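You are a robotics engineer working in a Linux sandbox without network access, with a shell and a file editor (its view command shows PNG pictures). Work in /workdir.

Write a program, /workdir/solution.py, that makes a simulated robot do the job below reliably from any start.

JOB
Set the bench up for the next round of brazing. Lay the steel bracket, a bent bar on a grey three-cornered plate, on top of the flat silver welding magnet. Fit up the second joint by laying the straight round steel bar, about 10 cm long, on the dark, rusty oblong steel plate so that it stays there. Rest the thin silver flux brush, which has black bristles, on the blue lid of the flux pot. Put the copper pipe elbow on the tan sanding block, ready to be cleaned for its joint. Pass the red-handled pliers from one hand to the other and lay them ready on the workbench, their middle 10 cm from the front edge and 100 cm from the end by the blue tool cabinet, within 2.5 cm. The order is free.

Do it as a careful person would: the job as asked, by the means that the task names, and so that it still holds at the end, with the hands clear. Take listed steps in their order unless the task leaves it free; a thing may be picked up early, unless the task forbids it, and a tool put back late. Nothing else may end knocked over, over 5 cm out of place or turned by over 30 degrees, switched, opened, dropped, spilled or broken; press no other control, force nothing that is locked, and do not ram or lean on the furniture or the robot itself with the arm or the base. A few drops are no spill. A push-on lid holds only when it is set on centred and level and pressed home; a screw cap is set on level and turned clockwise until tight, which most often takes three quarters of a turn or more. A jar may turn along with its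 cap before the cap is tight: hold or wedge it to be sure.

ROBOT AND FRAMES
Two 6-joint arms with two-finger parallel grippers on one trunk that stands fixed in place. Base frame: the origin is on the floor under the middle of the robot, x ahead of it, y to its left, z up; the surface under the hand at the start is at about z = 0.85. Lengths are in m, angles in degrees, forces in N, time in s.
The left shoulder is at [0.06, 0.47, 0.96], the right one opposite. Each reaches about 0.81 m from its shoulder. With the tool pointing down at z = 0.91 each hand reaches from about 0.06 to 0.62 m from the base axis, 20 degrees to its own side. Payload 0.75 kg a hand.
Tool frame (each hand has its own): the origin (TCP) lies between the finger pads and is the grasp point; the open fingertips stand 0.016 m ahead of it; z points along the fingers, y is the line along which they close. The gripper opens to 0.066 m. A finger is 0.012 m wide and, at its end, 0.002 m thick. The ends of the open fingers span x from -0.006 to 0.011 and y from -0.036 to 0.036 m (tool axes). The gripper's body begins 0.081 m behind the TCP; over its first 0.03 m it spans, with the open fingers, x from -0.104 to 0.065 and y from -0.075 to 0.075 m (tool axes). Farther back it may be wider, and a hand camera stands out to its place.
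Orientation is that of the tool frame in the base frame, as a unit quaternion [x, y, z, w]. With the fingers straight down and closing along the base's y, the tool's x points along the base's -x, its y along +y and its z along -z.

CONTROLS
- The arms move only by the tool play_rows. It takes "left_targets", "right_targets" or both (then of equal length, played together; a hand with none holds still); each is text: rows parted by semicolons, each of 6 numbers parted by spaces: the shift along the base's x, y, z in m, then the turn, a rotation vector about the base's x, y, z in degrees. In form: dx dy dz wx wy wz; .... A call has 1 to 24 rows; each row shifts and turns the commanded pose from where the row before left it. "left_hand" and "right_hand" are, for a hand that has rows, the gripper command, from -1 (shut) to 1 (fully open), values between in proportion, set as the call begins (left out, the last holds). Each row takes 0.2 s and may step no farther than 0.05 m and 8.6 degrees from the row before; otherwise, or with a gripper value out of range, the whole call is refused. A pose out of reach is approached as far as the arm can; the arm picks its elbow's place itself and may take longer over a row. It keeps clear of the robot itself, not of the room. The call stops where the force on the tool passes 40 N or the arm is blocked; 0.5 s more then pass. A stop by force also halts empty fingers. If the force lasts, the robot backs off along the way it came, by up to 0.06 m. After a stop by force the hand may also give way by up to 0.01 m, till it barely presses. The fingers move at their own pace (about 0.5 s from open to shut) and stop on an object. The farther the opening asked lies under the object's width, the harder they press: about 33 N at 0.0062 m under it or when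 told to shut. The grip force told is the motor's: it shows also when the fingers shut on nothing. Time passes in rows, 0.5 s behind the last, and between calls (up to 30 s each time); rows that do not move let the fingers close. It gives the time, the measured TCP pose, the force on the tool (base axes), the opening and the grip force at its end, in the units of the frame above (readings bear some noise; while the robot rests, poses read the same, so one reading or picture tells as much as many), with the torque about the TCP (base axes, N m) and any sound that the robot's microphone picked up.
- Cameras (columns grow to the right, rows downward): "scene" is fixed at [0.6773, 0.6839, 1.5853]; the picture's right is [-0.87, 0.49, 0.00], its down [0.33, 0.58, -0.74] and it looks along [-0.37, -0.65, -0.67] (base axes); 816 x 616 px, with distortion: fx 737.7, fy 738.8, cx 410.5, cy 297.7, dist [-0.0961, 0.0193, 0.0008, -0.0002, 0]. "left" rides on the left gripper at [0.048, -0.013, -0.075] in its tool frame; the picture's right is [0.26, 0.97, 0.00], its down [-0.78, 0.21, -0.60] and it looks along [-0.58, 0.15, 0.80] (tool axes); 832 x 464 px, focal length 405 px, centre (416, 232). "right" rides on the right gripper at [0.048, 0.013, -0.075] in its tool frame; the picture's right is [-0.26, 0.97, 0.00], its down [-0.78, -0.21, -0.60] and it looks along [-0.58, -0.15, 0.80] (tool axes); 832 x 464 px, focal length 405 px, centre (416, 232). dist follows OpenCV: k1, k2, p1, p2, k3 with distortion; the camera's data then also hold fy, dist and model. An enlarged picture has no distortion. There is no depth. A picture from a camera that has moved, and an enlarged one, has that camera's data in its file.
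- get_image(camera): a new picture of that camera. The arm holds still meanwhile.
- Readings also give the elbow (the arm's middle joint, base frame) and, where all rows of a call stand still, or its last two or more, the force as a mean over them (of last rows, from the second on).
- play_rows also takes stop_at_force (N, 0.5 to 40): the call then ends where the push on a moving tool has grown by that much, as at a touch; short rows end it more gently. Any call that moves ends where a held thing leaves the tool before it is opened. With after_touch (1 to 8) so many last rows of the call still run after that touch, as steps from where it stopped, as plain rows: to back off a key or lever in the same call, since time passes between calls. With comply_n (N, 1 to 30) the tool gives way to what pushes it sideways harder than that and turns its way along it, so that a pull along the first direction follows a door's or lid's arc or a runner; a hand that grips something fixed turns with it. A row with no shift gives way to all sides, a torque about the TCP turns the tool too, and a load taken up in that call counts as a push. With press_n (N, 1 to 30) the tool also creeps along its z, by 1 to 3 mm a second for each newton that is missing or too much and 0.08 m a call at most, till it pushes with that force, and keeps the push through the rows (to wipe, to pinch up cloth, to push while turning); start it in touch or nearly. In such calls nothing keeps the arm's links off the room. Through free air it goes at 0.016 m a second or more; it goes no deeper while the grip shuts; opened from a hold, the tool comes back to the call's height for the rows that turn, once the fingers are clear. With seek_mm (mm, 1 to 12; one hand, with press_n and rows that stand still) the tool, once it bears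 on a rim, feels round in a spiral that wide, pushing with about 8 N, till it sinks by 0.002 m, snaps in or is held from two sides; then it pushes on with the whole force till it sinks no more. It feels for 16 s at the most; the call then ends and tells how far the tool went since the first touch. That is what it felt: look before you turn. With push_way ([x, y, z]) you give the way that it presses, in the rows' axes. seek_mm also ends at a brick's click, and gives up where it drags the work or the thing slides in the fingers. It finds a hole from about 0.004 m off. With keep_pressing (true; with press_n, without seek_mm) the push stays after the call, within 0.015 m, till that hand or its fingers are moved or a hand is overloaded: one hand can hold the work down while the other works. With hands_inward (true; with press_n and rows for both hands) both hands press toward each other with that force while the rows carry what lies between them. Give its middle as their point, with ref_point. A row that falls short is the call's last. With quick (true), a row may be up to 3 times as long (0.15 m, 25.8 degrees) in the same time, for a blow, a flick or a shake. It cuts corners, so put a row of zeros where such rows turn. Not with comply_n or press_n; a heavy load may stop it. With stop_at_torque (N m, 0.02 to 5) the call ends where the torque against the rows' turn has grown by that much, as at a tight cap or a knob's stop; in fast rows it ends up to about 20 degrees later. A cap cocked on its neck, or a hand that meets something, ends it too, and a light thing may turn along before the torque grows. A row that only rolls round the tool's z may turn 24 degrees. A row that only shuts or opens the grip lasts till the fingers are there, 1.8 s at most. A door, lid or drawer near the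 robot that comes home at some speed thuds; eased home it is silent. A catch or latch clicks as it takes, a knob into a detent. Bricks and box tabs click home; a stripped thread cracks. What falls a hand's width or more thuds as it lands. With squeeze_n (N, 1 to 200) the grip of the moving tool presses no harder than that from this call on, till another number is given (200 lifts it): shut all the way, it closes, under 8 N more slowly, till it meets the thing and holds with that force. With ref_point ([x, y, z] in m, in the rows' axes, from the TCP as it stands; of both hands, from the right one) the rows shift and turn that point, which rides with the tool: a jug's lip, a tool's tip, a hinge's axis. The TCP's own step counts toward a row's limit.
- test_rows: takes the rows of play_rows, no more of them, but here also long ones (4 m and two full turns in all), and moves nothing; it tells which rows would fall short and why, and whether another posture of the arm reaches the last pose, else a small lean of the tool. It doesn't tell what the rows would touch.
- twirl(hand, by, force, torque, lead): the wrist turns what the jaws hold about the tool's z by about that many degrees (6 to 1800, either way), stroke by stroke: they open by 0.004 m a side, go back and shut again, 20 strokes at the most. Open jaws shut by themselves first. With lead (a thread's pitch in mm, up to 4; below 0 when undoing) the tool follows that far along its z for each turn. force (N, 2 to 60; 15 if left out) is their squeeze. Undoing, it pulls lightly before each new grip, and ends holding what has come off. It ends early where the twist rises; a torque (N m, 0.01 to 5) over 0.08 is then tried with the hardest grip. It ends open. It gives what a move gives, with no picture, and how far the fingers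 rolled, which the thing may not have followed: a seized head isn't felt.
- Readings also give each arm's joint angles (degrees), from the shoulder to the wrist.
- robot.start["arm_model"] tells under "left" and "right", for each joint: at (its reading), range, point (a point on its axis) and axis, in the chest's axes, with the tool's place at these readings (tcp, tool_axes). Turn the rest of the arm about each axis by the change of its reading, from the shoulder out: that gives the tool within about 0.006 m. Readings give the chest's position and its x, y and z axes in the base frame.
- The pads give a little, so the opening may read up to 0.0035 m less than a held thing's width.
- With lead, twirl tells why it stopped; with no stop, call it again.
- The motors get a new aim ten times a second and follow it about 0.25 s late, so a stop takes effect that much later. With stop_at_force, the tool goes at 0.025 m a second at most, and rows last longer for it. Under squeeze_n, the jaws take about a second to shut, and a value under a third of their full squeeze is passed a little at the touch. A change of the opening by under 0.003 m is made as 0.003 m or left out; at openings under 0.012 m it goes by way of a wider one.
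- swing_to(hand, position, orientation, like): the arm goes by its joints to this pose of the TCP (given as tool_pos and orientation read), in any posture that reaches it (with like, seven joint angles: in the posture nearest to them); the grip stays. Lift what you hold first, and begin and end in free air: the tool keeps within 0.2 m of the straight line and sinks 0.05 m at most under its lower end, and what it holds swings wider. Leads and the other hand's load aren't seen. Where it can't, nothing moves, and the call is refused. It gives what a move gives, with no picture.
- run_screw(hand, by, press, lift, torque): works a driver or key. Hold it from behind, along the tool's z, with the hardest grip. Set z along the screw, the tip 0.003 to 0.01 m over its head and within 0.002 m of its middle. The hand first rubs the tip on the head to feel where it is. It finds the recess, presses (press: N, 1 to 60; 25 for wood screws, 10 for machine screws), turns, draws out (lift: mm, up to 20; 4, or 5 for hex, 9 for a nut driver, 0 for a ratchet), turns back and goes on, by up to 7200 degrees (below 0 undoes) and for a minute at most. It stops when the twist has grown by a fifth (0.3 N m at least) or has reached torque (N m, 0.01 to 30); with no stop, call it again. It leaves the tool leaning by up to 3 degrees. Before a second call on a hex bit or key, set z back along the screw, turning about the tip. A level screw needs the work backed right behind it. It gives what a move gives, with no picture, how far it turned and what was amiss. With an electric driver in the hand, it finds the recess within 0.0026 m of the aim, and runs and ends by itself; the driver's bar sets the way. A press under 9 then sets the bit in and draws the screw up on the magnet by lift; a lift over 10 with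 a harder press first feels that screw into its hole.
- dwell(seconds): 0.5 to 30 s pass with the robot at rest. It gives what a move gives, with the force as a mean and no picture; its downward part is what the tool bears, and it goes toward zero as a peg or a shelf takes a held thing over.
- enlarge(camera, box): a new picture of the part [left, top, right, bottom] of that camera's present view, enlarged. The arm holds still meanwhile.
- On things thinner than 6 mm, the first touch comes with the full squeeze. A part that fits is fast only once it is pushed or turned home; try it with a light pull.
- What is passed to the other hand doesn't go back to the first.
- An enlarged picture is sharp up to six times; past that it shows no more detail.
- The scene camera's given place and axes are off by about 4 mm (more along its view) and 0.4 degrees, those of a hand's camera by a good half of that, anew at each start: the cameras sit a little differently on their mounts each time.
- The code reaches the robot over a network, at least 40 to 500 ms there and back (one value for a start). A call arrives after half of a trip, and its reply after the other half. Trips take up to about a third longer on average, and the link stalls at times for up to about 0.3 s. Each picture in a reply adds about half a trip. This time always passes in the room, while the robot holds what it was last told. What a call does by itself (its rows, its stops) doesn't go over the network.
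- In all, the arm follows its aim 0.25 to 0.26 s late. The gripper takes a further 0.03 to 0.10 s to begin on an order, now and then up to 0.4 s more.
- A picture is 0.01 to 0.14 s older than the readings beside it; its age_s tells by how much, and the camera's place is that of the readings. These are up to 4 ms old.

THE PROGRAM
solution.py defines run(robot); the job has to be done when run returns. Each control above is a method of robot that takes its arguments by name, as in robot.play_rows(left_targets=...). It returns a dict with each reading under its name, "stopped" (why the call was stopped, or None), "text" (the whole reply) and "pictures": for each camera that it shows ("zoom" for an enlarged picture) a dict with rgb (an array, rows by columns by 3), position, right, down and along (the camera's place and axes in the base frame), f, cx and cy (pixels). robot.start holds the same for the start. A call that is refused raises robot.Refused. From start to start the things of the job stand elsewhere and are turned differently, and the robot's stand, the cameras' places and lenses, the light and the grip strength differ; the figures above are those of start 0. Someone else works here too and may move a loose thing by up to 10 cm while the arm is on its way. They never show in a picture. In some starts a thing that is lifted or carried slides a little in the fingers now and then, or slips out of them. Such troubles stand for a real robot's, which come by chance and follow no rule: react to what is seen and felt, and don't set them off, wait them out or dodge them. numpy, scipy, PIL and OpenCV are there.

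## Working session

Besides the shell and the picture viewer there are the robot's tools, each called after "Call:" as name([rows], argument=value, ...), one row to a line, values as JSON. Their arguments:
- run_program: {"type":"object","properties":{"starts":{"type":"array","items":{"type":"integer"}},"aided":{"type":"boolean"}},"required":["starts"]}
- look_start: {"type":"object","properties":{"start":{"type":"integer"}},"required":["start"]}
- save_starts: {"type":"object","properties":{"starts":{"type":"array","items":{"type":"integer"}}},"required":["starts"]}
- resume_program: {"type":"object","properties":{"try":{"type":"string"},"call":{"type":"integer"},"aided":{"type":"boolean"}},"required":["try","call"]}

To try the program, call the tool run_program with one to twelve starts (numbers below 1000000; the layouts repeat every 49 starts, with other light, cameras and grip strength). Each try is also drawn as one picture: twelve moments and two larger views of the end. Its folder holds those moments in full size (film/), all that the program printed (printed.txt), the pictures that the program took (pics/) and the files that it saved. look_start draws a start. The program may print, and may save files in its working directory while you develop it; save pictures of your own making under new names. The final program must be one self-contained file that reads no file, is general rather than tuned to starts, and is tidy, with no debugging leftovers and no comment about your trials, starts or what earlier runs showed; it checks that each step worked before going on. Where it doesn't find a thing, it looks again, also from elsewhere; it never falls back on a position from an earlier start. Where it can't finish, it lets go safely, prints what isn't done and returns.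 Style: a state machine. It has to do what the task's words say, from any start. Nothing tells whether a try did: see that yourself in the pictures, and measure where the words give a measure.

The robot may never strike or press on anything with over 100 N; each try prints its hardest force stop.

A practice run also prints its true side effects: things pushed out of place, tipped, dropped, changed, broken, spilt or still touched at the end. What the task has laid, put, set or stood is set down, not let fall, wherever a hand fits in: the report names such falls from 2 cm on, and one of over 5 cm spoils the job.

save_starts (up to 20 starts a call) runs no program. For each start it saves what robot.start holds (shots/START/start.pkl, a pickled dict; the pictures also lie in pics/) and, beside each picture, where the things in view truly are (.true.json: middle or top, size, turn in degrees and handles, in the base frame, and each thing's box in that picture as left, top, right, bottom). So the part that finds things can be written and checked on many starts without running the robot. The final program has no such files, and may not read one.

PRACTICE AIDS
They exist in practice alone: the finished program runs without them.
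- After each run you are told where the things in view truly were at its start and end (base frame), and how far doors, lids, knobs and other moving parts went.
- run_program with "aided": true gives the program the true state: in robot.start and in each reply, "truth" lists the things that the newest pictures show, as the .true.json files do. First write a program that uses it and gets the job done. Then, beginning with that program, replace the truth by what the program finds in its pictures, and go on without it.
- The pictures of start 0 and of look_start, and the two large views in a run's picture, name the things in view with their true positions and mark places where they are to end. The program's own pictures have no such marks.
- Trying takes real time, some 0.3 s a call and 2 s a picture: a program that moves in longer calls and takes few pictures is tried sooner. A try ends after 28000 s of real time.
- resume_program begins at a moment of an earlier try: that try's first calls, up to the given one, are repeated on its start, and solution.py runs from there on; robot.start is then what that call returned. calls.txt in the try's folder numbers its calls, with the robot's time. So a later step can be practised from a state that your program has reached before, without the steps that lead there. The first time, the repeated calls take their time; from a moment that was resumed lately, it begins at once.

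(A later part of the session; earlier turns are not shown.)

```bash
cd /workdir; cat src/p4_job.py
```

```text
# ---------------------------------------------------------------------------------------------
# Looking.

class Eyes:
    """Takes pictures, gives them their poses on the map and finds the things in them."""

    CLEAR = 0.5     # the least clearness of a thing that counts as seen
    TRUST = 0.05    # the merit of being where a thing is known to be

    def __init__(self, robot, arms, calibration, things):
        self.robot, self.arms, self.calibration, self.things = robot, arms, calibration, things
        self.wide = View.of(robot.start["pictures"]["scene"], 0.6)
        self.top = self.grain = self.front = None
        self.lifted = set()     # the things that may be on their supports by now
        self.refuted = []       # (shape, position) for each time that a close look has found nothing

    def scene(self, box=None):
        """The fixed camera's view, or an enlarged part of it, without the arms."""
        if box is None:
            view = View.of(self.robot.get_image(camera="scene")["pictures"]["scene"], 0.6)
        else:
            view = View.of(self.robot.enlarge(camera="scene", box=[int(side) for side in box])["pictures"]["zoom"], 1.0)
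        view = view.without([solid for arm in self.arms for solid in arm.solids()], round(view.lens[0] / 100))
        if self.top:
            view.match_exposure(self.top)
        return view

    def close_up(self, point):
        """A list with the fixed camera's enlarged view of a point, if it has one."""
        size, centre = np.array(self.wide.seen.shape[::-1]), self.wide.project(point)
        if (centre < 0).any() or (centre > size).any():
            return []
        corner = np.clip(centre - size / 6, 0, size * 2 / 3)
        return [self.scene(np.r_[corner, corner + size / 3])]

    def from_above(self, area):
        """The bench as seen from above, put together from enlarged views within an area."""
        top = self.scene().from_above(MAP_AREA, MM)
        spots = np.array([(x, y, BENCH_Z) for x in np.linspace(*area[:2], 20) for y in np.linspace(*area[2:], 30)])
        size, pixels = np.array(self.wide.seen.shape[::-1]) // 3, self.wide.project(spots)
        for corner in np.array(list(itertools.product(range(3), repeat=2))) * size:
            if ((pixels > corner) & (pixels < corner + size)).all(1).sum() > 5:
                tile = self.scene(np.r_[corner, corner + size])
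                if tile.match_exposure(top):
                    top.paste(tile)
        return top

    def hand(self, arm):
        """A hand camera's view. Matching it to the map also teaches the calibration."""
        view = View.of(self.robot.get_image(camera=arm.side)["pictures"][arm.side], 1.0)
        given, posture = view.pose, arm.posture
        view = view.at(arm.pose @ np.linalg.inv(posture.pose) @ given).without(arm.solids(True), 10)
        view = view.at(nudged(given, self.calibration.error(arm, posture, True), posture.pose[:3, 3]))
        view = view.without([solid for other in self.arms if other is not arm for solid in other.solids()], 8)
        fix = self.grain.register(self.others_out(view, (), 4), arm.pose[:3, 3], self.calibration.doubt(arm, posture))
        if fix and self.calibration.learn(arm, given, fix):
            view = view.at(fix.view.pose)
        view.match_exposure(self.top)
        return view

    def others_out(self, view, kept, margin=1):
        return view.without([solid for shape, pose in self.things.items() if shape not in kept
                             for solid in shape.solids(pose)], margin)

    def seen(self, sighting, share=0.3):
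        return sighting is not None and sighting.clearness > self.CLEAR and sighting.share > share

    def sure(self, sighting):
        return sighting.clearness > self.CLEAR + 0.05 and sighting.share > 0.7

    def sightings(self, shape, views, area=None, patience=np.inf):
        """Sightings on the bench, where the thing was and on its support, but none refuted `patience` times."""
        def likely(position):
            misses = sum(np.linalg.norm(position - spot) < 8 * MM for other, spot in self.refuted if other is shape)
            return position[0] > self.front + 8 * MM and misses < patience

        support, alone = SUPPORTS.get(shape), [self.others_out(view, (shape,)) for view in views]
        sightings = [shape.search(alone, area or shape.area, likely)]
        if shape in self.things:
            as_known = self.look_again(shape, views)
            as_known.merit += self.TRUST
            sightings += [as_known] if shape.whole(alone, as_known.pose) else []
        if shape in self.lifted and support in self.things:
            under = self.things[support]
            sightings.append(shape.search(
                [self.others_out(view, (shape, support)) for view in views], around(under[:3, 3], support.radius),
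                lambda position: likely(position) and support.beside(under, position[None])[0] < 5 * MM,
                under[2, 3] + support.top, 3))
        return list(filter(self.seen, sightings))

    def note(self, shape, sightings):
        """Takes the best sighting for where the thing is. Tells whether there was one."""
        if sightings:
            self.things[shape] = max(sightings, key=lambda sighting: sighting.merit).pose
        return bool(sightings)

    def find_torch(self, views):
        """The torch stands where the views show the bands of its bottle orange, and nothing beside it."""
        spots = np.dstack(np.meshgrid(np.arange(*MAP_AREA[:2], 6 * MM), np.arange(*MAP_AREA[2:], 6 * MM), BENCH_Z))
        on = [(33, turn, height, 1, -1) for turn in (-65, -30, 0, 30, 65) for height in (12, 30, 180, 205)]
        off = [(46, turn, 0, -2, 0) for turn in (-90, -45, 0, 45, 90)] + [(46, turn, 190, -2, 0) for turn in (-90, 90)]
        votes = 0.0
        for view, (radius, turn, height, orange, wood) in itertools.product(views, on + off):
            outward = unit((view.position - spots) * (1, 1, 0)) @ spin("z", turn)
            tone, seen = view.sample(spots + (radius * outward + height * UP) * MM)
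            votes = votes + seen * (orange * colour_match(tone, "orange") + wood * colour_match(tone, "wood"))
        if votes.max() > 3.5:
            self.things[TORCH] = frame(spots[np.unravel_index(votes.argmax(), votes.shape)])

    def find_all(self, views):
        """Finds everything anew: in all views together, or else in the one that shows it best."""
        self.things.clear()
        self.find_torch(views)
        for shape in SEARCH_ORDER:
            if not self.note(shape, self.sightings(shape, views)) and len(views) > 1:
                self.note(shape, [sighting for view in views for sighting in self.sightings(shape, [view])])

    def find_anew(self, shapes):
        """Looks for lost things with the fixed camera, but not where a close look has refuted them."""
        top = self.from_above(WORK_AREA)
        for shape in shapes:
            self.things.pop(shape, None)
        for shape in sorted(shapes, key=SEARCH_ORDER.index):
            self.note(shape, self.sightings(shape, [top], patience=1))

    def look_again(self, shape, views):
        """A sighting near where a thing is known to be, else how little of it shows just there."""
        pose = self.things[shape]
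        kept = (shape, SUPPORTS.get(shape)) if pose[2, 3] > BENCH_Z + MM else (shape,)
        views = [self.others_out(view, kept) for view in views]
        sighting = shape.fit(views, pose, 6 * MM)
        if len(views) > 1 and not self.seen(sighting):
            sighting = max((shape.fit([view], pose, 6 * MM) for view in views), key=lambda single: single.merit)
        return sighting if self.seen(sighting, 0.2) else Sighting(pose, *np.ravel(shape.rate(views, pose[None])))

    def in_hand(self, grasp, views):
        """The pose of a held thing, which may have slid along its length and swung about the pads."""
        pose = grasp.load_pose()
        swing = pose[:3, 1] / grasp.shape.radius
        twists = np.array([np.r_[pose[:3, 0], 0, 0, 0], np.r_[np.cross(pose[:3, :3] @ grasp.pad, swing), swing]])
        return grasp.shape.fit(views, pose, 24 * MM, twists).pose

    def follow(self, shape, views, thorough):
        """Brings a thing's pose up to date, unless it is hidden. Gives how far it has moved."""
        known, sighting = self.things[shape], self.look_again(shape, views)
        if self.seen(sighting) and not thorough:
            self.things[shape] = sighting.pose
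        elif sighting.share > 0.3 and not self.note(shape, self.sightings(shape, views, around(known[:3, 3], 0.15))):
            self.refuted.append((shape, self.things.pop(shape)[:3, 3]))
            raise Mishap(f"the {shape.name} is not where it was")
        turn = wrap(yaw_of(self.things[shape]) - yaw_of(known), shape.period)
        self.things[shape] = lying(*self.things[shape][:3, 3], yaw_of(known) + turn)
        return np.linalg.norm(self.things[shape][:3, 3] - known[:3, 3]) + abs(np.radians(turn)) * shape.radius


# ---------------------------------------------------------------------------------------------
# The job. Each state does one step and gives the state that follows.

class Job:
    TRIES = 12              # for each thing
    SEARCHES = 6
    MISHAPS = 30

    def __init__(self, robot):
        self.robot = robot
        self.calibration = Calibration(np.array(robot.start["pictures"]["scene"]["position"]))
        readings = dict(robot.start)
        self.arms = [Arm(robot, side, readings, self.calibration) for side in ("left", "right")]
        self.arms[0].partner, self.arms[1].partner = self.arms[::-1]
        self.planner = Planner(self.arms)
        self.things = self.planner.things
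        self.eyes = Eyes(robot, self.arms, self.calibration, self.things)
        self.plan = None
        self.load = None        # the grasp by which a thing is held
        self.refuge = None      # a pose in which that thing can be put back
        self.holders = {shape: [] for shape in SUPPORTS}        # the arms that have held each thing, in turn
        self.parked = set()
        self.doubted = set()    # things that may be mis-seen, since there is no plan for them
        self.tries = dict.fromkeys(SUPPORTS, 0)
        self.searches = self.mishaps = 0

    def run(self):
        state = self.map_bench
        while state:
            try:
                state = state()
            except (Mishap, self.robot.Refused) as mishap:
                print(f"{state.__name__}: {mishap}")
                self.mishaps += 1
                state = self.recover if self.mishaps < self.MISHAPS else self.finish

    # Moves that the states share.

    def travel(self, arm, goal):
        load = self.load if self.load and self.load.arm is arm else None
        self.parked.discard(arm)
        if arm.pose[2, 3] > CRUISE + 0.04:
            arm.anchor()
        for corner in self.planner.route(arm, goal, load):
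            arm.move(corner, Arm.CAREFUL if load else Arm.BRISK, 8 * MM)

    def bring(self, goal):
        """Takes the hand with the load to a pose, and checks that it holds it as before."""
        self.travel(self.load.arm, goal)
        if not self.holds(self.load):
            raise Mishap(f"the {self.load.shape.name} has slipped")

    def park(self, *arms):
        for arm in arms:
            if arm not in self.parked:
                self.travel(arm, frame(arm.shoulder + (0.06, -0.21 * arm.sign, 0.09), tool_axes(-65 * arm.sign, 0)))
                self.parked.add(arm)

    def look_at(self, arm, shape, like):
        """Takes a hand to where it sees a thing well, and gives its view."""
        pose = self.planner.viewpoint(arm, shape, like)
        if pose is None:
            raise Mishap(f"the {arm.side} hand has no place to look from")
        self.travel(arm, pose)
        return self.eyes.hand(arm)

    def look_over(self, arm, x, y, yaw):
        self.travel(arm, frame((x, y, BENCH_Z + 0.21), tool_axes(yaw, 0)))
        return self.eyes.hand(arm)

    def take(self, grasp):
        """Shuts the hand, and checks that it has got the thing."""
        grasp.arm.set_opening(0)
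        if not self.holds(grasp):
            raise Mishap(f"the {grasp.arm.side} hand closed to {grasp.arm.width / MM:.0f} mm, "
                         f"not on the {grasp.shape.name}")
        self.eyes.lifted.add(grasp.shape)
        if grasp.arm not in self.holders[grasp.shape]:
            self.holders[grasp.shape].append(grasp.arm)

    def let_go(self, place):
        """Opens the hand where the load has touched down, and lifts it clear."""
        grasp = self.load
        grasp.arm.ease_off()
        self.load, self.things[grasp.shape] = None, place
        grasp.arm.set_opening(grasp.opening + 6 * MM)
        grasp.arm.move(shifted(grasp.arm.pose, 45 * MM * UP), Arm.GENTLE)

    def put_back(self):
        """Lays the load down at its refuge or, where that has been tried, at a free spot."""
        grasp, place, self.refuge = self.load, self.refuge, None
        self.things.pop(grasp.shape, None)
        if place is None:
            place, _ = self.planner.place_for(grasp, self.planner.free_spots(grasp.shape), grasp.load_pose())
        if place is None:
            raise Mishap(f"no place for the {grasp.shape.name}")
        self.park(grasp.arm.partner)
        self.travel(grasp.arm, grasp.over(place))
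        grasp.arm.touch_down(place @ grasp.hold)
        self.let_go(place)

    @staticmethod
    def holds(grasp):
        return -3.5 * MM < grasp.arm.width - grasp.grip.width * MM < min(5, 0.6 * grasp.grip.width) * MM

    def miss(self, shape):
        """How far a thing is from lying as it should; up to 0 is good."""
        if shape not in self.things or self.planner.target(shape) is None:
            return np.inf
        middle, support = self.planner.middle(shape), SUPPORTS[shape]
        if support is None:
            return np.linalg.norm(middle - self.planner.goal) - 9 * MM if len(self.holders[shape]) > 1 else np.inf
        if middle[2] < BENCH_Z + support.top / 2:
            return np.inf
        return support.beside(self.things[support], middle[None])[0] + 0.48 * support.depth

    def plan_for(self, shape):
        """The best plan in which the thing does not go back to a hand that has given it up."""
        planner, holders = self.planner, self.holders[shape]
        passing = shape is PLIERS and len(holders) < 2
        arms = (holders if passing else holders[1:]) or self.arms
        if passing:
            arms = [arm for arm in arms if np.linalg.norm(planner.middle(shape) - arm.shoulder) < 0.78]
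            plans = [planner.plan_passing(shape, arm, self.things[shape]) for arm in arms]
        else:
            plans = [planner.plan(shape, arms, planner.places(shape))]
        if not any(plan and plan.cost < 10 for plan in plans):
            if passing:
                for plan in filter(None, [planner.plan_passing(shape, arm) for arm in arms]):
                    plans.append(planner.plan_relay(shape, [plan.grasp.arm], [(plan.cost, plan.grasp)]))
            else:
                plans.append(planner.plan_relay(shape, arms, planner.onward(shape, arms)))
        return min(filter(None, plans), key=lambda plan: plan.cost, default=None)

    # The states.

    def map_bench(self):
        """Maps the bench with the fixed camera, and has each hand look over its side."""
        self.park(*self.arms)
        top = self.eyes.top = self.eyes.from_above(MAP_AREA)
        self.planner.front = self.eyes.front = top.edge((0.12, 0.36, -0.35, 0.15), 0, -1)
        if not self.planner.front:
            raise Mishap("the front edge of the bench was not found")
        self.eyes.find_all([top])
        self.eyes.grain = Grain(self.eyes.others_out(top, (), 3))
        self.eyes.find_all([top] + [self.look_over(arm, 0.30, 0.26 * arm.sign, yaw * arm.sign)
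                                    for arm in self.arms for yaw in (0, 30)])
        return self.choose

    def survey(self):
        """With the arms out of the way, checks that everything is where it is thought to be."""
        self.park(*self.arms)
        wide, lost = self.eyes.scene(), []
        for shape in set(SUPPORTS) | set(filter(None, SUPPORTS.values())):
            sighting = self.eyes.look_again(shape, [wide]) if shape in self.things else None
            if sighting and sighting.share > 0.3 and sighting.clearness < Eyes.CLEAR + 0.05:
                sighting = self.eyes.look_again(shape, self.eyes.close_up(self.planner.middle(shape)) or [wide])
            if not sighting or (sighting.share > 0.3 and not self.eyes.seen(sighting)):
                lost.append(shape)
            elif self.eyes.seen(sighting) and np.linalg.norm((sighting.pose - self.things[shape])[:3, 3]) > 5 * MM:
                self.things[shape] = sighting.pose
        if lost:
            self.eyes.find_anew(lost)
        return self.choose

    def search(self):
        """Looks for missing and doubted things with the hands' cameras, from place to place till they are sure."""
        self.searches += 1
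        sought = {shape: [] for shape in SEARCH_ORDER
                  if shape in self.doubted or (shape not in self.things and shape is not BRICK)}
        for y, yaw, arm in itertools.product((0.25, 0.05, 0.40), (0, -50, 40), self.arms):
            if not sought:
                return self.choose
            self.park(arm.partner)
            view = self.look_over(arm, 0.27 + 0.08 * (self.searches % 2), y * arm.sign, yaw * arm.sign)
            for shape in list(sought):
                sought[shape] += self.eyes.sightings(shape, [view], patience=2)
                if self.eyes.note(shape, list(filter(self.eyes.sure, sought[shape]))):
                    del sought[shape]
        if not all([self.eyes.note(shape, sightings) for shape, sightings in sought.items()]):
            self.eyes.refuted.clear()
        return self.choose

    def choose(self):
        """Takes the first open task that has a good plan, else the one with the best."""
        plans, missing, self.doubted = [], False, set()
        for shape, support in SUPPORTS.items():
            if self.miss(shape) <= 0 or self.tries[shape] >= self.TRIES:
                continue
            if shape not in self.things or (support and support not in self.things):
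                missing = True
                if not self.searches:
                    return self.search
            elif self.planner.target(shape) is None:
                return self.measure_bench
            elif plan := self.plan_for(shape):
                plans.append(plan)
                if plan.cost < 7:
                    break
            else:
                self.doubted |= {shape, support}
        if not plans:
            return self.search if (missing or self.doubted) and self.searches < self.SEARCHES else self.finish
        self.plan = min(plans, key=lambda plan: plan.cost)
        self.tries[self.plan.grasp.shape] += 1
        return self.approach

    def measure_bench(self):
        """Finds the end of the bench with the left hand, and from it the place for the pliers."""
        self.tries[PLIERS] += 1
        left, front = self.arms[0], self.planner.front
        self.park(self.arms[1])
        for y, yaw in ((0.02, -55), (0.22, -25), (0.36, 20)):
            self.look_over(left, front + 0.08, y, yaw)
        for y in np.arange(0.55, 0.90, 0.10):
            view = self.look_over(left, front + 0.05, y, 75)
            on_map, in_room = (nudged(left.reading, self.calibration.error(left, left.posture, True, mapped))
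                               for mapped in (True, False))
            view = view.at(in_room @ np.linalg.inv(on_map) @ view.pose)
            end = view.edge((front + 0.01, front + 0.16, y - 0.08, y + 0.15), 1, 1)
            if end and not view.edge((front - 0.04, front + 0.04, end + 0.01, end + 0.13), 0, -1):
                break
        else:
            raise Mishap("the end of the bench was not found")
        y = self.calibration.on_map(np.array([front + FROM_FRONT, end - FROM_END, BENCH_Z]))[1]
        self.planner.goal = np.array([front + FROM_FRONT, y, BENCH_Z])
        return self.choose

    def approach(self):
        """Looks at the thing from above; the plan stands only if it has stayed where it was."""
        grasp = self.plan.grasp
        self.park(*(arm for arm in self.arms if arm is not grasp.arm))
        grasp.arm.set_opening(WIDEST)
        view = self.look_at(grasp.arm, grasp.shape, self.things[grasp.shape] @ grasp.hold)
        return self.pick if self.eyes.follow(grasp.shape, [view], True) < 10 * MM else self.choose

    def pick(self):
        grasp = self.plan.grasp
        arm, shape = grasp.arm, grasp.shape
        arm.set_opening(grasp.opening)
        self.travel(arm, shifted(self.things[shape] @ grasp.hold, HOVER * UP))
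        if self.eyes.follow(shape, [self.eyes.hand(arm)], False) > 12 * MM:
            return self.choose
        height = arm.touch_down(self.things[shape] @ grasp.hold)
        if height > 12 * MM:
            raise Mishap(f"the fingers have met something over the {shape.name}")
        arm.relax()
        self.take(grasp)
        self.calibration.feel(arm, height)
        self.load, self.refuge = grasp, self.things.pop(shape)
        arm.move(grasp.over(self.refuge), Arm.GENTLE, 10 * MM)
        return self.hand_over if self.plan.taker else self.deliver

    def hand_over(self):
        """Holds the load out; the other hand sees how it hangs, and takes it."""
        giver, taker = self.load, self.plan.taker
        shape = giver.shape
        self.bring(self.plan.meeting @ giver.hold)
        giver.arm.move(self.plan.meeting @ giver.hold, Arm.GENTLE, 3 * MM)
        self.things[shape] = giver.load_pose()
        taker.arm.set_opening(WIDEST)
        self.travel(taker.arm, backed(self.things[shape] @ taker.hold, 60 * MM))
        views = [self.eyes.hand(arm) for arm in (taker.arm, giver.arm)] + self.eyes.close_up(self.planner.middle(shape))
        pose, hanging = giver.load_pose(), self.eyes.in_hand(giver, views)
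        slide, _, sag = carry(np.linalg.inv(pose) @ hanging, taker.pad) - taker.pad
        if abs(slide) > 10 * MM or turn_between(pose, hanging) > 12:
            raise Mishap(f"the {shape.name} has shifted in the {giver.arm.side} hand")
        taker.hold = shifted(taker.hold, -3 * MM * UP)
        goal = pose @ shifted(taker.hold, (slide, 0, sag))
        taker.arm.move(backed(goal, 30 * MM), Arm.GENTLE, 3 * MM)
        taker.arm.move(goal, Arm.GENTLE, 2.5 * MM)
        self.take(taker)
        del self.things[shape]
        self.load, self.refuge = taker, self.plan.place
        giver.arm.set_opening(WIDEST)
        giver.arm.move(backed(giver.arm.pose, 60 * MM), Arm.GENTLE, 10 * MM)
        self.park(giver.arm)
        return self.deliver

    def deliver(self):
        """Carries the load over its place, and plans anew if the support has moved."""
        grasp, support = self.load, SUPPORTS[self.load.shape]
        for _ in range(4):
            self.bring(grasp.over(self.plan.place))
            views = [self.eyes.hand(grasp.arm)] + self.eyes.close_up(self.plan.place[:3, 3])
            if self.plan.place[2, 3] < BENCH_Z + MM or self.follow_support(support, views):
                return self.set_down
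        raise Mishap(f"the {support.name} is not seen in one place")

    def follow_support(self, support, views):
        """Moves the planned place along with the support. Tells whether that has stayed."""
        before = self.planner.middle(support)
        held = self.load.shape.solids(self.load.load_pose())
        if self.eyes.follow(support, [view.without(held, 3) for view in views], True) < 10 * MM:
            self.plan.place = shifted(self.plan.place, self.planner.middle(support) - before)
            return True
        place, _ = self.planner.place_for(self.load, self.planner.places(self.load.shape), self.plan.place)
        if place is None:
            raise Mishap(f"the {support.name} cannot be reached with this grasp")
        self.plan.place = place
        return False

    def set_down(self):
        if self.load.arm.touch_down(self.plan.place @ self.load.hold) > 12 * MM:
            raise Mishap(f"the {self.load.shape.name} has met something over its place")
        self.let_go(self.plan.place)
        return self.inspect

    def inspect(self):
        """Sees where the thing has come to lie."""
        grasp = self.plan.taker or self.plan.grasp
        grasp.arm.set_opening(WIDEST)
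        views = [self.look_at(grasp.arm, grasp.shape, grasp.arm.pose)]
        self.park(grasp.arm)
        views += self.eyes.close_up(self.planner.middle(grasp.shape))
        if self.plan.place[2, 3] > BENCH_Z + MM:
            self.eyes.follow(SUPPORTS[grasp.shape], views, False)
        self.eyes.follow(grasp.shape, views, True)
        return self.survey

    def recover(self):
        """Puts back what is still held, and frees the hands."""
        if self.plan:
            self.planner.failures.update(grasp.kind for grasp in (self.plan.grasp, self.plan.taker) if grasp)
            self.plan = None
        if self.load:
            self.load.arm.set_opening(0)
            if self.load.arm.width < 2.5 * MM:
                self.load = None
        for arm in self.arms:
            if arm not in self.parked and not (self.load and self.load.arm is arm):
                if arm.width < 55 * MM:
                    arm.set_opening(arm.width + 20 * MM)
                arm.move(backed(arm.pose, 45 * MM), Arm.GENTLE)
        if self.load:
            self.put_back()
        return self.survey if self.eyes.grain else self.map_bench

    def finish(self):
        """Leaves the hands empty and clear, and tells what is not done."""
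        for _ in range(3):
            try:
                if self.load:
                    self.put_back()
                self.park(*self.arms)
            except (Mishap, self.robot.Refused) as mishap:
                print(f"finish: {mishap}")
        left = [shape.name for shape in SUPPORTS if self.miss(shape) > 0]
        print("Not done: " + ", ".join(left) if left else "The bench is set up.")


def run(robot):
    Job(robot).run()
```

```bash
cd /workdir; cat src/p1_vision.py
```

```text
"""Sets a brazing bench up with two arms.

The fixed camera gives a map of the bench as seen from above, in which the things are found by
their outlines and colours. The hand cameras are matched to the wood grain of that map, which
tells where the hands truly are. A state machine then surveys, plans, picks, passes, lays down
and checks each thing, and does again what has not worked.
"""
import itertools
from collections import Counter
from dataclasses import dataclass, field

import cv2
import numpy as np
from scipy.spatial import cKDTree
from scipy.spatial.transform import Rotation

MM = 0.001
BENCH_Z = 0.85
UP = np.array([0.0, 0.0, 1.0])
STAR = np.array([(np.cos(angle), np.sin(angle), 0.0) for angle in np.radians(np.arange(0, 360, 45))])
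MAP_AREA = (0.10, 1.00, -0.76, 1.00)        # x from, x to, y from, y to
WORK_AREA = (0.16, 0.82, -0.62, 0.56)


# ---------------------------------------------------------------------------------------------
# Geometry. A pose is a 4 x 4 matrix; a twist is a shift and a rotation vector in base axes.

def spin(axis, degrees):
    return Rotation.from_euler(axis, degrees, degrees=True).as_matrix()


def frame(position=(0.0, 0.0, 0.0), axes=np.eye(3)):
    pose = np.eye(4)
    pose[:3, :3], pose[:3, 3] = axes, position
    return pose


def lying(x, y, z, yaw):
    return frame((x, y, z), spin("z", yaw))


def yaw_of(pose):
    return np.degrees(np.arctan2(pose[1, 0], pose[0, 0]))


def wrap(degrees, period=360.0):
    return (degrees + period / 2) % period - period / 2


def unit(vectors):
    return vectors / np.maximum(np.linalg.norm(vectors, axis=-1, keepdims=True), 1e-9)


def carry(pose, points):
    return np.asarray(points) @ pose[:3, :3].T + pose[:3, 3]


def shifted(pose, shift):
    return frame(pose[:3, 3] + shift, pose[:3, :3])


def nudged(pose, twist, pivot=None):
    """The pose turned about the pivot (its own origin if none is given) and shifted."""
    pivot = pose[:3, 3] if pivot is None else pivot
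    turn = Rotation.from_rotvec(twist[3:]).as_matrix()
    return frame(pivot + turn @ (pose[:3, 3] - pivot) + twist[:3], turn @ pose[:3, :3])


def twist_between(start, end):
    turn = Rotation.from_matrix(end[:3, :3] @ start[:3, :3].T).as_rotvec()
    return np.r_[end[:3, 3] - start[:3, 3], turn]


def distance_between(start, end):
    """The length of a move, with a turn counted as the way of a point 0.1 m from its axis."""
    return np.linalg.norm(twist_between(start, end) * np.repeat([1, 0.1], 3))


def around(point, radius):
    return point[0] - radius, point[0] + radius, point[1] - radius, point[1] + radius


def ramp(value, zero, one):
    return np.clip((value - zero) / (one - zero), 0.0, 1.0)


# ---------------------------------------------------------------------------------------------
# Pictures. A tone is (lightness, redness, yellowness): log colours, less those of the bench.

def colour_match(tone, colour):
    """How well tones fit a named colour, from 0 to 1."""
    light, red, yellow = np.moveaxis(tone, -1, 0)
    warm = red + yellow
    if colour == "steel":
        return ramp(warm, -0.11, -0.22) * ramp(warm, -0.72, -0.60) * ramp(light, -0.95, -0.65)
    if colour == "dull":
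        return ramp(warm, -0.12, -0.25) * ramp(warm, -0.76, -0.64) * ramp(light, 0.45, 0.15)
    if colour == "pale":
        return ramp(warm, -0.02, -0.12) * ramp(light, 0.10, 0.28)
    if colour == "black":
        return ramp(light, -0.30, -0.55) * ramp(warm, 0.0, -0.12)
    if colour == "blue":
        return ramp(warm, -0.54, -0.66)
    if colour == "tan":
        return ramp(yellow, 0.07, 0.15) * ramp(red, 0.17, 0.08)
    if colour == "red":
        return ramp(red, 0.14, 0.28) * ramp(yellow, 0.17, 0.09)
    if colour == "copper":
        return np.maximum(ramp(warm, 0.08, 0.24) * ramp(red, -0.04, 0.08) * ramp(yellow, 0.02, 0.09),
                          0.7 * ramp(light, 0.35, 0.55) * ramp(warm, -0.3, -0.15))
    if colour == "orange":
        return ramp(red, 0.24, 0.38) * ramp(yellow, 0.06, 0.14)
    return (ramp(np.abs(light + 0.05), 0.60, 0.50) * ramp(np.abs(red - 0.02), 0.20, 0.16)
            * ramp(np.abs(yellow - 0.03), 0.13, 0.10))


class View:
    """A picture as tones, with the pixels that show the room and the camera's pose and lens."""

    def __init__(self, tone, seen, pose, lens, distortion=None):
        self.tone, self.seen, self.pose = tone, seen, pose
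        self.lens, self.distortion = lens, distortion

    @classmethod
    def of(cls, picture, blur):
        logs = np.log(cv2.GaussianBlur(picture["rgb"].astype(np.float32), (0, 0), blur) + 4)
        tone = np.dstack([logs[..., 1], logs[..., 0] - logs[..., 1], logs[..., 1] - logs[..., 2]])
        few = tone[::3, ::3].reshape(-1, 3)
        wood = ((few > (4.1, 0.09, 0.03)) & (few < (5.5, 0.38, 0.24))).all(1)
        tone -= np.median(few[wood], 0) if wood.mean() > 0.02 else np.float32([4.85, 0.25, 0.11])
        axes = np.array([picture["right"], picture["down"], picture["along"]]).T
        pose = frame(picture["position"], Rotation.from_matrix(axes).as_matrix())
        lens = picture["f"], picture.get("fy", picture["f"]), picture["cx"], picture["cy"]
        return cls(tone, np.ones(tone.shape[:2], np.float32), pose, lens, picture.get("dist"))

    @property
    def position(self):
        return self.pose[:3, 3]

    def at(self, pose):
        return View(self.tone, self.seen, pose, self.lens, self.distortion)

    def project(self, points):
        local = (points - self.position) @ self.pose[:3, :3]
        depth = np.maximum(local[..., 2], 1e-3)
        x, y = local[..., 0] / depth, local[..., 1] / depth
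        if self.distortion is not None:
            k1, k2, p1, p2, k3 = self.distortion
            r2 = np.minimum(x * x + y * y, 1.5)
            gain = 1 + r2 * (k1 + r2 * (k2 + r2 * k3))
            x, y = (x * gain + 2 * p1 * x * y + p2 * (r2 + 2 * x * x),
                    y * gain + 2 * p2 * x * y + p1 * (r2 + 2 * y * y))
        fx, fy, cx, cy = self.lens
        return np.stack([fx * x + cx, fy * y + cy], -1).clip(-9999, 9999)

    def spot(self, pixels, z=BENCH_Z):
        """Where the rays through these pixels meet a level plane."""
        fx, fy, cx, cy = self.lens
        slopes = (np.asarray(pixels, float) - (cx, cy)) / (fx, fy)
        rays = np.concatenate([slopes, np.ones_like(slopes[..., :1])], -1) @ self.pose[:3, :3].T
        return self.position + rays * (z - self.position[2]) / np.minimum(rays[..., 2:], -0.05)

    def sample(self, points):
        """The tones at a two-dimensional array of points, and whether they are seen."""
        pixels = self.project(points).astype(np.float32) - 0.5
        tone = cv2.remap(self.tone, pixels, None, cv2.INTER_LINEAR)
        return tone, cv2.remap(self.seen, pixels, None, cv2.INTER_LINEAR) > 0.99

    def points(self, z=BENCH_Z, band=np.s_[:]):
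        rows, columns = (np.arange(count) + 0.5 for count in self.seen.shape)
        return self.spot(np.dstack(np.meshgrid(columns, rows[band])), z)

    def from_above(self, area, step, z=BENCH_Z):
        """The picture of a camera in the same place that looks straight down; rows run along x."""
        x, y, height = self.position - (area[0], area[2], z)
        size = round((area[1] - area[0]) / step), round((area[3] - area[2]) / step)
        pose = frame(self.position, [[0, 1, 0], [1, 0, 0], [0, 0, -1]])
        top = View(np.zeros((*size, 3), np.float32), np.zeros(size, np.float32), pose,
                   (height / step, height / step, y / step, x / step))
        top.paste(self, z)
        return top

    def without(self, solids, margin):
        """The view with the outlines of these convex sets of points struck out."""
        hidden = np.zeros(self.seen.shape, np.uint8)
        for points in solids:
            ahead = (points - self.position) @ self.pose[:3, 2] > 0.004
            if ahead.sum() > 2:
                outline = cv2.convexHull(self.project(points[ahead]).round().astype(np.int32))
                cv2.fillConvexPoly(hidden, outline, 1)
        hidden = cv2.dilate(hidden, np.ones((2 * margin + 1,) * 2, np.uint8))
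        return View(self.tone, self.seen * (hidden == 0), self.pose, self.lens, self.distortion)

    def wood(self):
        return (colour_match(self.tone, "wood") > 0.5) & (self.seen > 0)

    def match_exposure(self, other):
        """Shifts the tones so that the bare bench looks as in the other view. Tells whether it could."""
        rows, columns = np.indices(self.seen.shape)[:, ::6, ::6] + 0.5
        tone, seen = other.sample(self.spot(np.dstack([columns, rows])))
        both = seen & self.wood()[::6, ::6] & (colour_match(tone, "wood") > 0.5)
        if both.sum() > 300:
            self.tone = self.tone + np.median((tone - self.tone[::6, ::6])[both], 0)
        return both.sum() > 300

    def paste(self, other, z=BENCH_Z):
        """Takes over what another picture from the same place shows steeply enough."""
        for first in range(0, len(self.seen), 100):
            band = np.s_[first:first + 100]
            points = self.points(z, band)
            tone, seen = other.sample(points)
            seen &= self.position[2] - z > 0.3 * np.linalg.norm(points - self.position, axis=-1)
            new = seen | (self.seen[band] == 0)
            self.tone[band][new], self.seen[band][new] = tone[new], seen[new]

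    def edge(self, area, axis, outward):
        """Where the wood first ends in a long straight line on the way along x (0) or y (1), or None."""
        top = self.from_above(area, MM)
        glow, wood, seen = (np.moveaxis(np.float32(image), axis, 1)[:, ::outward].copy()
                            for image in (top.tone @ (1, 3, 0), top.wood(), top.seen))
        offsets = np.arange(-12, 13)[None]
        within, beyond = (offsets < 0) & (offsets > -5), offsets > 1
        drop = (cv2.filter2D(glow, -1, within / 4) - cv2.dilate(glow, np.uint8(beyond))).clip(0, 2)
        known = cv2.erode(seen, np.uint8(offsets > -5), borderValue=0)
        votes = known * cv2.filter2D(wood, -1, within / 4) * (ramp(drop, 0.05, 0.3) + drop / 20)
        shares = []
        for slope in np.radians(np.arange(-4, 4.1, 0.5)):
            shear = np.float32([[1, slope, -slope * len(seen) / 2], [0, 1, 0]])
            total, count = (cv2.warpAffine(image, shear, seen.shape[::-1]).sum(0) for image in (votes, known))
            shares.append(total / np.maximum(count, 110))
        shares = np.max(shares, 0)
        if shares.max() <= 0.7:
            return None
        first = np.argmax(shares > max(0.7, shares.max() - 0.2))
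        return area[2 * axis + (outward < 0)] + outward * (first + shares[first:first + 9].argmax()) * MM


@dataclass
class Fix:
    """A view at its true pose, how much of it agrees with the map, and the pose's covariance."""
    view: View
    area: float
    share: float
    spread: np.ndarray


class Grain:
    """The bench's wood grain, against which a hand camera finds its own pose."""

    STEPS = (2 * MM, 1 * MM)
    CELL = 16 * MM

    def __init__(self, top):
        self.levels = []
        for step in self.STEPS:
            pattern, known = self.pattern(top.from_above(MAP_AREA, step))
            slopes = [cv2.Sobel(pattern, -1, a, b, scale=1 / (8 * step)) for a, b in ((0, 1), (1, 0))]
            self.levels.append((pattern, slopes, known.astype(np.float32)))

    @staticmethod
    def pattern(top):
        """The fine structure of lightness and redness, of even strength, and where it is known."""
        known = cv2.erode(top.wood().astype(np.uint8), np.ones((3, 3), np.uint8)) > 0
        weight = known.astype(np.float32)[..., None]

        def smooth(image, sigma):
            total = cv2.GaussianBlur(weight, (0, 0), sigma)[..., None]
            return cv2.GaussianBlur(image * weight, (0, 0), sigma) / (total + 1e-3)

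        detail = (smooth(top.tone[..., :2], 1.0) - smooth(top.tone[..., :2], 5.5)) * weight
        usual = np.sqrt((detail ** 2).sum((0, 1)) / max(int(known.sum()), 1))
        strength = np.sqrt(smooth(detail ** 2, 9.0)) + 0.5 * usual + 1e-6
        return np.clip(detail / strength, -2, 2), known

    @staticmethod
    def area_seen(view):
        height = view.position[2] - BENCH_Z
        middle = view.spot((view.lens[2], 0.5 * view.lens[3])) - view.position
        middle *= min(1.0, 1.2 * height / np.hypot(*middle[:2]))
        return around(view.position + middle, np.clip(1.1 * height, 0.10, 0.20))

    def slide(self, view):
        """The level shift that fits the view best to the map, and how well it does."""
        step, reach = self.STEPS[0], 18
        area = self.area_seen(view)
        pattern, _ = self.pattern(view.from_above(area, step))
        origin = np.float32([[1, 0, reach - (area[2] - MAP_AREA[2]) / step],
                             [0, 1, reach - (area[0] - MAP_AREA[0]) / step]])
        size = pattern.shape[1] + 2 * reach, pattern.shape[0] + 2 * reach
        fit = cv2.matchTemplate(cv2.warpAffine(self.levels[0][0], origin, size), pattern, cv2.TM_CCORR)
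        row, column = np.unravel_index(fit.argmax(), fit.shape)
        return fit.max() / ((pattern ** 2).sum() + 500), np.array([row - reach, column - reach, 0]) * step

    def refine(self, view, level):
        """Gauss-Newton on the camera's pose."""
        step = self.STEPS[level]
        known_pattern, slopes, known = self.levels[level]
        top = view.from_above(self.area_seen(view), step)
        pattern, shown = self.pattern(top)
        shown &= np.indices(shown.shape).sum(0) % 2 == 0
        thinning = shown.sum() // 15000 + 1
        points, pattern = top.points()[shown][::thinning], pattern[shown][::thinning]
        if len(points) < 300:
            return Fix(view, 0.0, 0.0, None)
        cells = np.unique((points[:, :2] // self.CELL) @ (1000, 1), return_inverse=True)[1]
        sights, pose = (points - view.position) @ view.pose[:3, :3], view.pose
        for _ in range(12):
            rays = sights @ pose[:3, :3].T
            rays *= (BENCH_Z - pose[2, 3]) / np.minimum(rays[:, 2:], -1e-3)
            pixels = ((pose[:2, 3] + rays[:, :2] - MAP_AREA[::2]) / step - 0.5)[None, :, ::-1]
            there, along_x, along_y, valid = (
                cv2.remap(image, pixels.astype(np.float32), None, cv2.INTER_LINEAR)[0]
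                for image in (known_pattern, *slopes, known))
            valid = valid > 0.99
            cross, own, other = (np.bincount(cells, (a * b).sum(1) * valid)
                                 for a, b in ((pattern, there), (pattern, pattern), (there, there)))
            agreement = (cross / np.sqrt(own * other + 25))[cells]
            weight = valid * (0.05 + ramp(agreement, 0.2, 0.6))
            along_z = -(along_x * rays[:, :1] + along_y * rays[:, 1:2]) / rays[:, 2:]
            slope = np.stack([along_x, along_y, along_z], -1)
            jacobian = np.concatenate([slope, np.cross(rays[:, None], slope)], -1).reshape(-1, 6)
            weighted = jacobian.T * np.repeat(weight, 2)
< truncated lines 323-369 >
    ends = np.stack([np.interp(marks, run, axis) for axis in corners.T], -1)
    return ((ends[1:] + ends[:-1]) / 2).reshape(-1, 4, 3), unit(np.diff(ends, axis=0)).reshape(-1, 4, 3)


def rod(colour, corners, radius, ends=(), spacing=2.5, sides=(1, -1), paired=False):
    """A round bar. If its sides are paired, a stretch counts only as far as both of them show."""
    corners, radius = np.array(corners, float) * MM, radius * MM
    points, along = probes_along(corners, spacing * MM)
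    ones, inner = np.ones(len(points)), radius - 2 * MM if radius > 5 * MM else 0.3 * radius
    rows = [(points, side * along, 0 * along, ones * inner, ones * (radius + 1.5 * MM), ones * spacing / 2.5,
             ones * side * len(points) * paired) for side in sides]
    for end in ends:
        outward = along[end, end] * (1 if end else -1)
        across = np.linspace(-0.4, 0.4, 4)[:, None] * radius * np.cross(UP, outward)
        rows.append(((corners[end] + across)[None], np.zeros((1, 4, 3)), np.tile(outward, (1, 4, 1)),
                     [-2.5 * MM], [2.5 * MM + 0.4 * radius], [2.0], [0]))
    axis = probes_along(corners, 2.5 * MM)[0].reshape(-1, 3)
    return Part(colour, *(np.concatenate(column) for column in zip(*rows)),
                np.c_[axis, np.full(len(axis), radius)])


def slab(colour, corners, top, spacing=2.5):
    """A flat top with its corners given counter-clockwise."""
    corners = np.c_[corners, np.full(len(corners), top)] * MM
    points, along = probes_along(np.r_[corners, corners[:1]], spacing * MM)
    outline, count = (corners[:, :2] / MM).astype(np.float32), len(points)
    (x0, y0), (x1, y1) = outline.min(0), outline.max(0)
    inside = [(x, y, top) for x in np.arange(x0, x1, 2 * spacing) for y in np.arange(y0, y1, 2 * spacing)
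              if cv2.pointPolygonTest(outline, (float(x), float(y)), False) > 0]
    filling = np.r_[points.reshape(-1, 3), np.array(inside) * MM]
    return Part(colour, points, 0 * along, np.cross(along, UP), np.full(count, -2 * MM),
                np.full(count, 2 * MM), np.ones(count), np.zeros(count), np.c_[filling, np.zeros(len(filling))])


def oblong(length, width):
    return np.array([(-1, -1), (1, -1), (1, 1), (-1, 1)]) * (length / 2, width / 2)


def circle(radius):
    angles = np.radians(np.arange(0, 360, 15))
    return radius * np.c_[np.cos(angles), np.sin(angles)]


def at_height(z, corners):
    return [(x, y, z) for x, y in corners]


@dataclass
class Grip:
    """A place for the fingertips, the direction in which they close and the width found there."""
    point: tuple
    closing: float
    width: float
    opening: float
    cost: float = 0.0
    droop: float = 0.0      # how far the thing may then hang down, per distance from the fingers


@dataclass(eq=False)
class Shape:
    name: str
    parts: list
    top: float              # height, in m
    level: float            # height at which it is searched for, in m
    period: float = 360.0   # it looks the same after this turn
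    middle: tuple = (0, 0)  # the point that is laid on, or that is laid on it
    grips: list = field(default_factory=list)
    crown: float = 0.0      # height of slender parts over its top, which may stand out sideways
    bound: float = np.inf   # open ends are cut off square this far from its origin
    area: tuple = WORK_AREA

    def __post_init__(self):
        for key in ("points", "along", "outward", "inner", "outer", "weight", "mate", "balls"):
            setattr(self, key, np.concatenate([getattr(part, key) for part in self.parts]))
        self.mate = self.mate.astype(int) + np.arange(len(self.mate))
        self.colours = np.concatenate([[part.colour] * len(part.weight) for part in self.parts])
        self.thin = np.concatenate([[part.mate.any()] * len(part.weight) for part in self.parts])
        self.radius = np.hypot(*self.balls[:, :2].T).max() + self.balls[:, 3].max()
        self.middle = np.r_[self.middle, 0] * MM
        self.half = round(self.radius / MM) + 60
        free = np.ones((2 * self.half + 1,) * 2, np.uint8)
        for part in self.parts:
            balls = (part.balls / MM + (self.half, self.half, 0, 0)).round().astype(np.int32)
            if not balls[:, 3].any():
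                cv2.fillConvexPoly(free, cv2.convexHull(balls[:, :2].copy()), 0)
            for x, y, _, radius in balls.tolist():
                cv2.circle(free, (x, y), radius, 0, -1)
        free[np.abs(np.indices(free.shape) - self.half).max(0) * MM > self.bound] = 1
        outside, inside = (cv2.distanceTransform(mask, cv2.DIST_L2, 5) for mask in (free, 1 - free))
        self.distances = (outside - inside).T * MM
        self.depth = -self.distances.min()      # the radius of the widest circle within the footprint

    def beside(self, pose, points):
        """How far points lie outside the thing's footprint; below 0 they lie within it."""
        local = (points - pose[:3, 3]) @ pose[:3, :2] / MM
        cells = local.round().clip(-self.half, self.half).astype(int)
        beyond = np.linalg.norm(local - cells, axis=-1) * MM
        return self.distances[cells[:, 0] + self.half, cells[:, 1] + self.half] + beyond

    def gaps(self, pose, points):
        """How far points are from the column in which the thing lies."""
        above = points[:, 2] - pose[2, 3] - self.top - self.crown
        beside = self.beside(pose, points) - 0.42 * np.clip(above + self.crown, 0, self.crown)
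        return np.where(np.minimum(beside, above) > 0, np.hypot(beside, above), np.maximum(beside, above))

    def solids(self, pose):
        """Convex sets of points that cover the thing."""
        covers = []
        for part in self.parts:
            corners = (part.balls[:, None, :3] + part.balls[:, None, 3:] * STAR).reshape(-1, 3) * (1, 1, 0)
            covers.append(carry(pose, np.r_[corners, corners + self.top * UP]))
        return covers

    def evidence(self, view, poses):
        """For each pose and stretch of outline: how clearly it shows, and whether it is in view."""
        turn = poses[:, :3, :3].transpose(0, 2, 1)
        points, along, outward = (array.reshape(-1, 3) @ turn
                                  for array in (self.points, self.along, self.outward))
        points = points + poses[:, None, :3, 3]
        outward = outward + unit(np.cross(along, points - view.position))
        tones, shown = [], True
        for offset in (self.inner, self.outer):
            tone, seen = view.sample(points + outward * np.repeat(offset, 4)[:, None])
            tones.append(tone.reshape(len(poses), -1, 4, 3).mean(2))
            shown = shown & seen.reshape(len(poses), -1, 4).all(2)
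        contrast = np.linalg.norm((tones[0] - tones[1]) * (1.0, 2.5, 3.0), axis=-1)
        fill = np.zeros_like(contrast)
        for colour in set(self.colours):
            mine = self.colours == colour
            fill[:, mine] = colour_match(tones[0][:, mine], colour)
        clearness = contrast / (contrast + 0.25) * (0.2 + 0.8 * fill) + 1e-6
        return 2 / (1 / clearness + 1 / clearness[:, self.mate]), shown & shown[:, self.mate]

    def rate(self, views, poses, alike=False):
        """Merit for choosing among poses, mean clearness and the share of the outline in view.

        If the poses are alike, only what is in view at the first of them counts.
        """
        total, count, weight = 0.0, 0, self.weight / self.weight.sum()
        for view in views:
            clearness, seen = self.evidence(view, poses)
            seen &= seen[0] | (not alike)
            total, count = total + clearness * seen, count + seen
        clearness, share = total / np.maximum(count, 1), (count > 0) @ weight
        return ((clearness - 0.3) * count ** 0.25) @ weight, clearness @ weight / (share + 1e-6), share

    def fit(self, views, pose, reach, twists=None):
        """The best pose near the given one; it may move by mixtures of the unit twists."""
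        if twists is None:
            twists = np.array([[1, 0, 0, 0, 0, 0], [0, 1, 0, 0, 0, 0], [0, 0, 0, 0, 0, 1 / self.radius]])
        step = 2 * MM
        count = max(1, round(reach / step))
        while step > 0.2 * MM:
            moves = np.array(list(itertools.product(range(-count, count + 1), repeat=len(twists))))
            moves = moves[np.argsort(np.abs(moves).sum(1))] * step @ twists
            poses = np.tile(pose, (len(moves), 1, 1))
            poses[:, :3, :3] = Rotation.from_rotvec(moves[:, 3:]).as_matrix() @ pose[:3, :3]
            poses[:, :3, 3] += moves[:, :3]
            merit, clearness, share = self.rate(views, poses, True)
            best = merit.argmax()
            pose, count = poses[best], 1
            step *= 0.85 if best else 0.5
        return Sighting(pose, merit[best], clearness[best], share[best])

    def candidates(self, view, area, z, count):
        """Poses on a level plane at which the thing's main colour has about its outline."""
        step, part = np.clip(self.top / 6, 2 * MM, 4 * MM), self.parts[0]
        top = view.from_above(area, step, z + self.level)
        colour = cv2.GaussianBlur(colour_match(top.tone, part.colour) * top.seen, (0, 0), 0.7)
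        left, upper, width, height = cv2.boundingRect(cv2.dilate(np.uint8(colour > 0.2), None, iterations=30))
        window = np.s_[upper:upper + height + 1, left:left + width + 1]
        colour, places = colour[window].copy(), top.points(z + self.level)[window]
        mine = self.colours == part.colour
        across = (self.outward + np.cross(self.along, UP))[mine]
        inner = self.points[mine] + across * self.inner[mine, None, None]
        outer = self.points[mine] + across * (self.outer[mine, None, None] + 4 * MM)
        sides = np.sign(self.mate - np.arange(len(self.mate)))[mine]
        half = int(self.radius / step) + 6

        def fit(yaw, side):
            kernel = np.zeros((2 * half + 1,) * 2, np.float32)
            for points, sign in ((inner, 1.0), (outer[sides * side >= 0], -0.8)):
                cells = (points.reshape(-1, 3) @ spin("z", yaw).T / step).round().astype(int) + half
                np.add.at(kernel, (cells[:, 0], cells[:, 1]), sign / len(cells))
            return np.uint8(250 * cv2.filter2D(colour, -1, kernel, borderType=cv2.BORDER_CONSTANT).clip(0, 1))

        yaws = np.arange(0, self.period, np.clip(np.degrees(5 * MM / self.radius), 3, 10))
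        fits = [np.min([fit(yaw, side) for side in {sides.min(), sides.max()}], 0) for yaw in yaws]
        fits, found = np.array(fits), []
        while len(found) < count and fits.max() > 250 * 0.15:
            turn, row, column = np.unravel_index(fits.argmax(), fits.shape)
            found.append(lying(*places[row, column, :2], z, yaws[turn]))
            alike = np.abs(wrap(yaws - yaws[turn], self.period)) < 25
            fits[alike, max(row - 8, 0):row + 9, max(column - 8, 0):column + 9] = 0
            fits[alike] *= self.beside(found[-1], places.reshape(-1, 3)).reshape(colour.shape) > 5 * MM
        return found

    def whole(self, views, pose):
        """Whether a thin rod on the bench shows all along and ends where it should, as far as it is in view."""
        clearness, seen = map(np.concatenate, zip(*(self.evidence(view, pose[None]) for view in views)))
        return pose[2, 3] > BENCH_Z + MM or not (self.thin & seen.any(0) & ((clearness * seen).max(0) < 0.25)).any()

    def search(self, views, area, allowed, z=BENCH_Z, count=8):
        """The best sighting within an area and at an allowed position, or None."""
        poses = [self.fit([view], pose, 4 * MM).pose
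                 for view in views for pose in self.candidates(view, area, z, count)]
        poses = np.array([pose for pose in poses if allowed(pose[:3, 3]) and self.whole(views, pose)])
        return self.fit(views, poses[self.rate(views, poses)[0].argmax()], 2 * MM) if len(poses) else None


@dataclass
class Sighting:
    pose: np.ndarray
    merit: float
    clearness: float
    share: float


BRACKET = Shape(
    "bracket",
    [rod("dull", at_height(6, [(-5, 43), (21.6, 35.6), (39.6, 29), (53, 20.3), (60, 11.9), (62, 4.4),
                               (59, -3.2), (51.6, -8.6), (30.6, -16), (0.6, -28), (-30, -39)]), 3.5),
     slab("dull", [(-64.5, 52.4), (-63, 25.4), (-56.4, -10.7), (-46.5, -42), (-39.3, -53.3),
                   (-23.4, -9.2), (-4, 44)], 3)],
    top=11 * MM, level=5 * MM, middle=(-6, 4),
    grips=[Grip((3, 41), 77, 7, 24, 0.0, 0.8), Grip((0, -29), 111.5, 7, 24, 9.0, 0.8)])
BAR = Shape(
    "round bar", [rod("steel", at_height(3, [(-49.5, 0), (49.5, 0)]), 3, (0, -1), 6, paired=True)],
    top=6 * MM, level=3 * MM, period=180,
    grips=[Grip((0, 0), 90, 6, 26), Grip((-18, 0), 90, 6, 26, 1.0), Grip((18, 0), 90, 6, 26, 1.0)])
BRUSH = Shape(
    "flux brush",
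    [rod("steel", at_height(3.5, [(-75, 0), (53, 0)]), 3.5, (0,), 5, paired=True),
     rod("black", at_height(3.5, [(55, 0), (75, 0)]), 4.5, (-1,))],
    top=7 * MM, level=3.5 * MM, middle=(-2, 0),
    grips=[Grip((-2, 0), 90, 7, 26), Grip((-18, 0), 90, 7, 26, 1.0), Grip((14, 0), 90, 7, 26, 1.0)])
ELBOW = Shape(
    "copper elbow",
    [rod("copper", at_height(12.5, [(11.5, 24), (11.5, 3)]), 12.2, spacing=1.3),
     rod("copper", at_height(12.5, [(-3, -11.5), (-24, -11.5)]), 12.2, spacing=1.3),
     rod("copper", at_height(12.5, [(11.5, 3), (11.3, -1), (10.5, -3.5), (7.7, -7.7), (3.5, -10.5), (1, -11.3),
                                    (-3, -11.5)]), 11, sides=(1,))],
    top=25 * MM, level=12.5 * MM, middle=(1, -1), bound=24.5 * MM,
    grips=[Grip((11.5, 16), 0, 24, 44), Grip((-16, -11.5), 90, 24, 44),
           Grip((0, -2), 0, 46, 66, 3.0), Grip((2, 0), 90, 46, 66, 3.0)])
PLIERS = Shape(
    "pliers",
    [rod("red", at_height(8, [(-86, 20.5), (-53, 21.3), (-23, 19.2), (14, 14)]), 6.5, (0,)),
     rod("red", at_height(8, [(-86, -20.5), (-53, -21.3), (-23, -19.2), (14, -14)]), 6.5, (0,)),
     slab("steel", [(32, -11), (68, -12), (86, -6.5), (86, 6.5), (68, 12), (32, 11)], 13)],
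    top=16 * MM, level=8 * MM, middle=(0, -4),
    grips=[Grip((-10, 0), 90, 50, 66, 0.0, 0.15), Grip((-33, 0), 90, 53, 66, 0.3, 0.3),
           Grip((-50, 0), 90, 54, 66, 1.5, 0.6), Grip((4, 0), 90, 48, 66, 0.0, 0.15)])
MAGNET = Shape(
    "welding magnet",
    [slab("steel", [(-69, 48.5), (-41.4, -48.6), (-32.4, -53.4), (68.5, -45.5), (63.9, -2.1),
                    (-17.4, 53.4)], 21)],
    top=21 * MM, level=21 * MM, middle=(-3, -4))
PLATE = Shape("steel plate", [slab("steel", oblong(100, 75), 3)], top=3 * MM, level=3 * MM, period=180)
LID = Shape("flux pot", [slab("blue", circle(36.5), 49)], top=49 * MM, level=49 * MM, period=1)
BLOCK = Shape("sanding block", [slab("tan", oblong(109, 61), 30)], top=30 * MM, level=30 * MM, period=180)
BRICK = Shape("fire brick", [slab("pale", oblong(230, 114), 64, 4)], top=66 * MM, level=64 * MM, period=180,
              area=(0.30, 0.96, -0.10, 0.70))
TORCH = Shape("gas torch", [slab("orange", circle(42), 2, 5)], top=0.24, level=2 * MM, period=1, crown=0.24)
```

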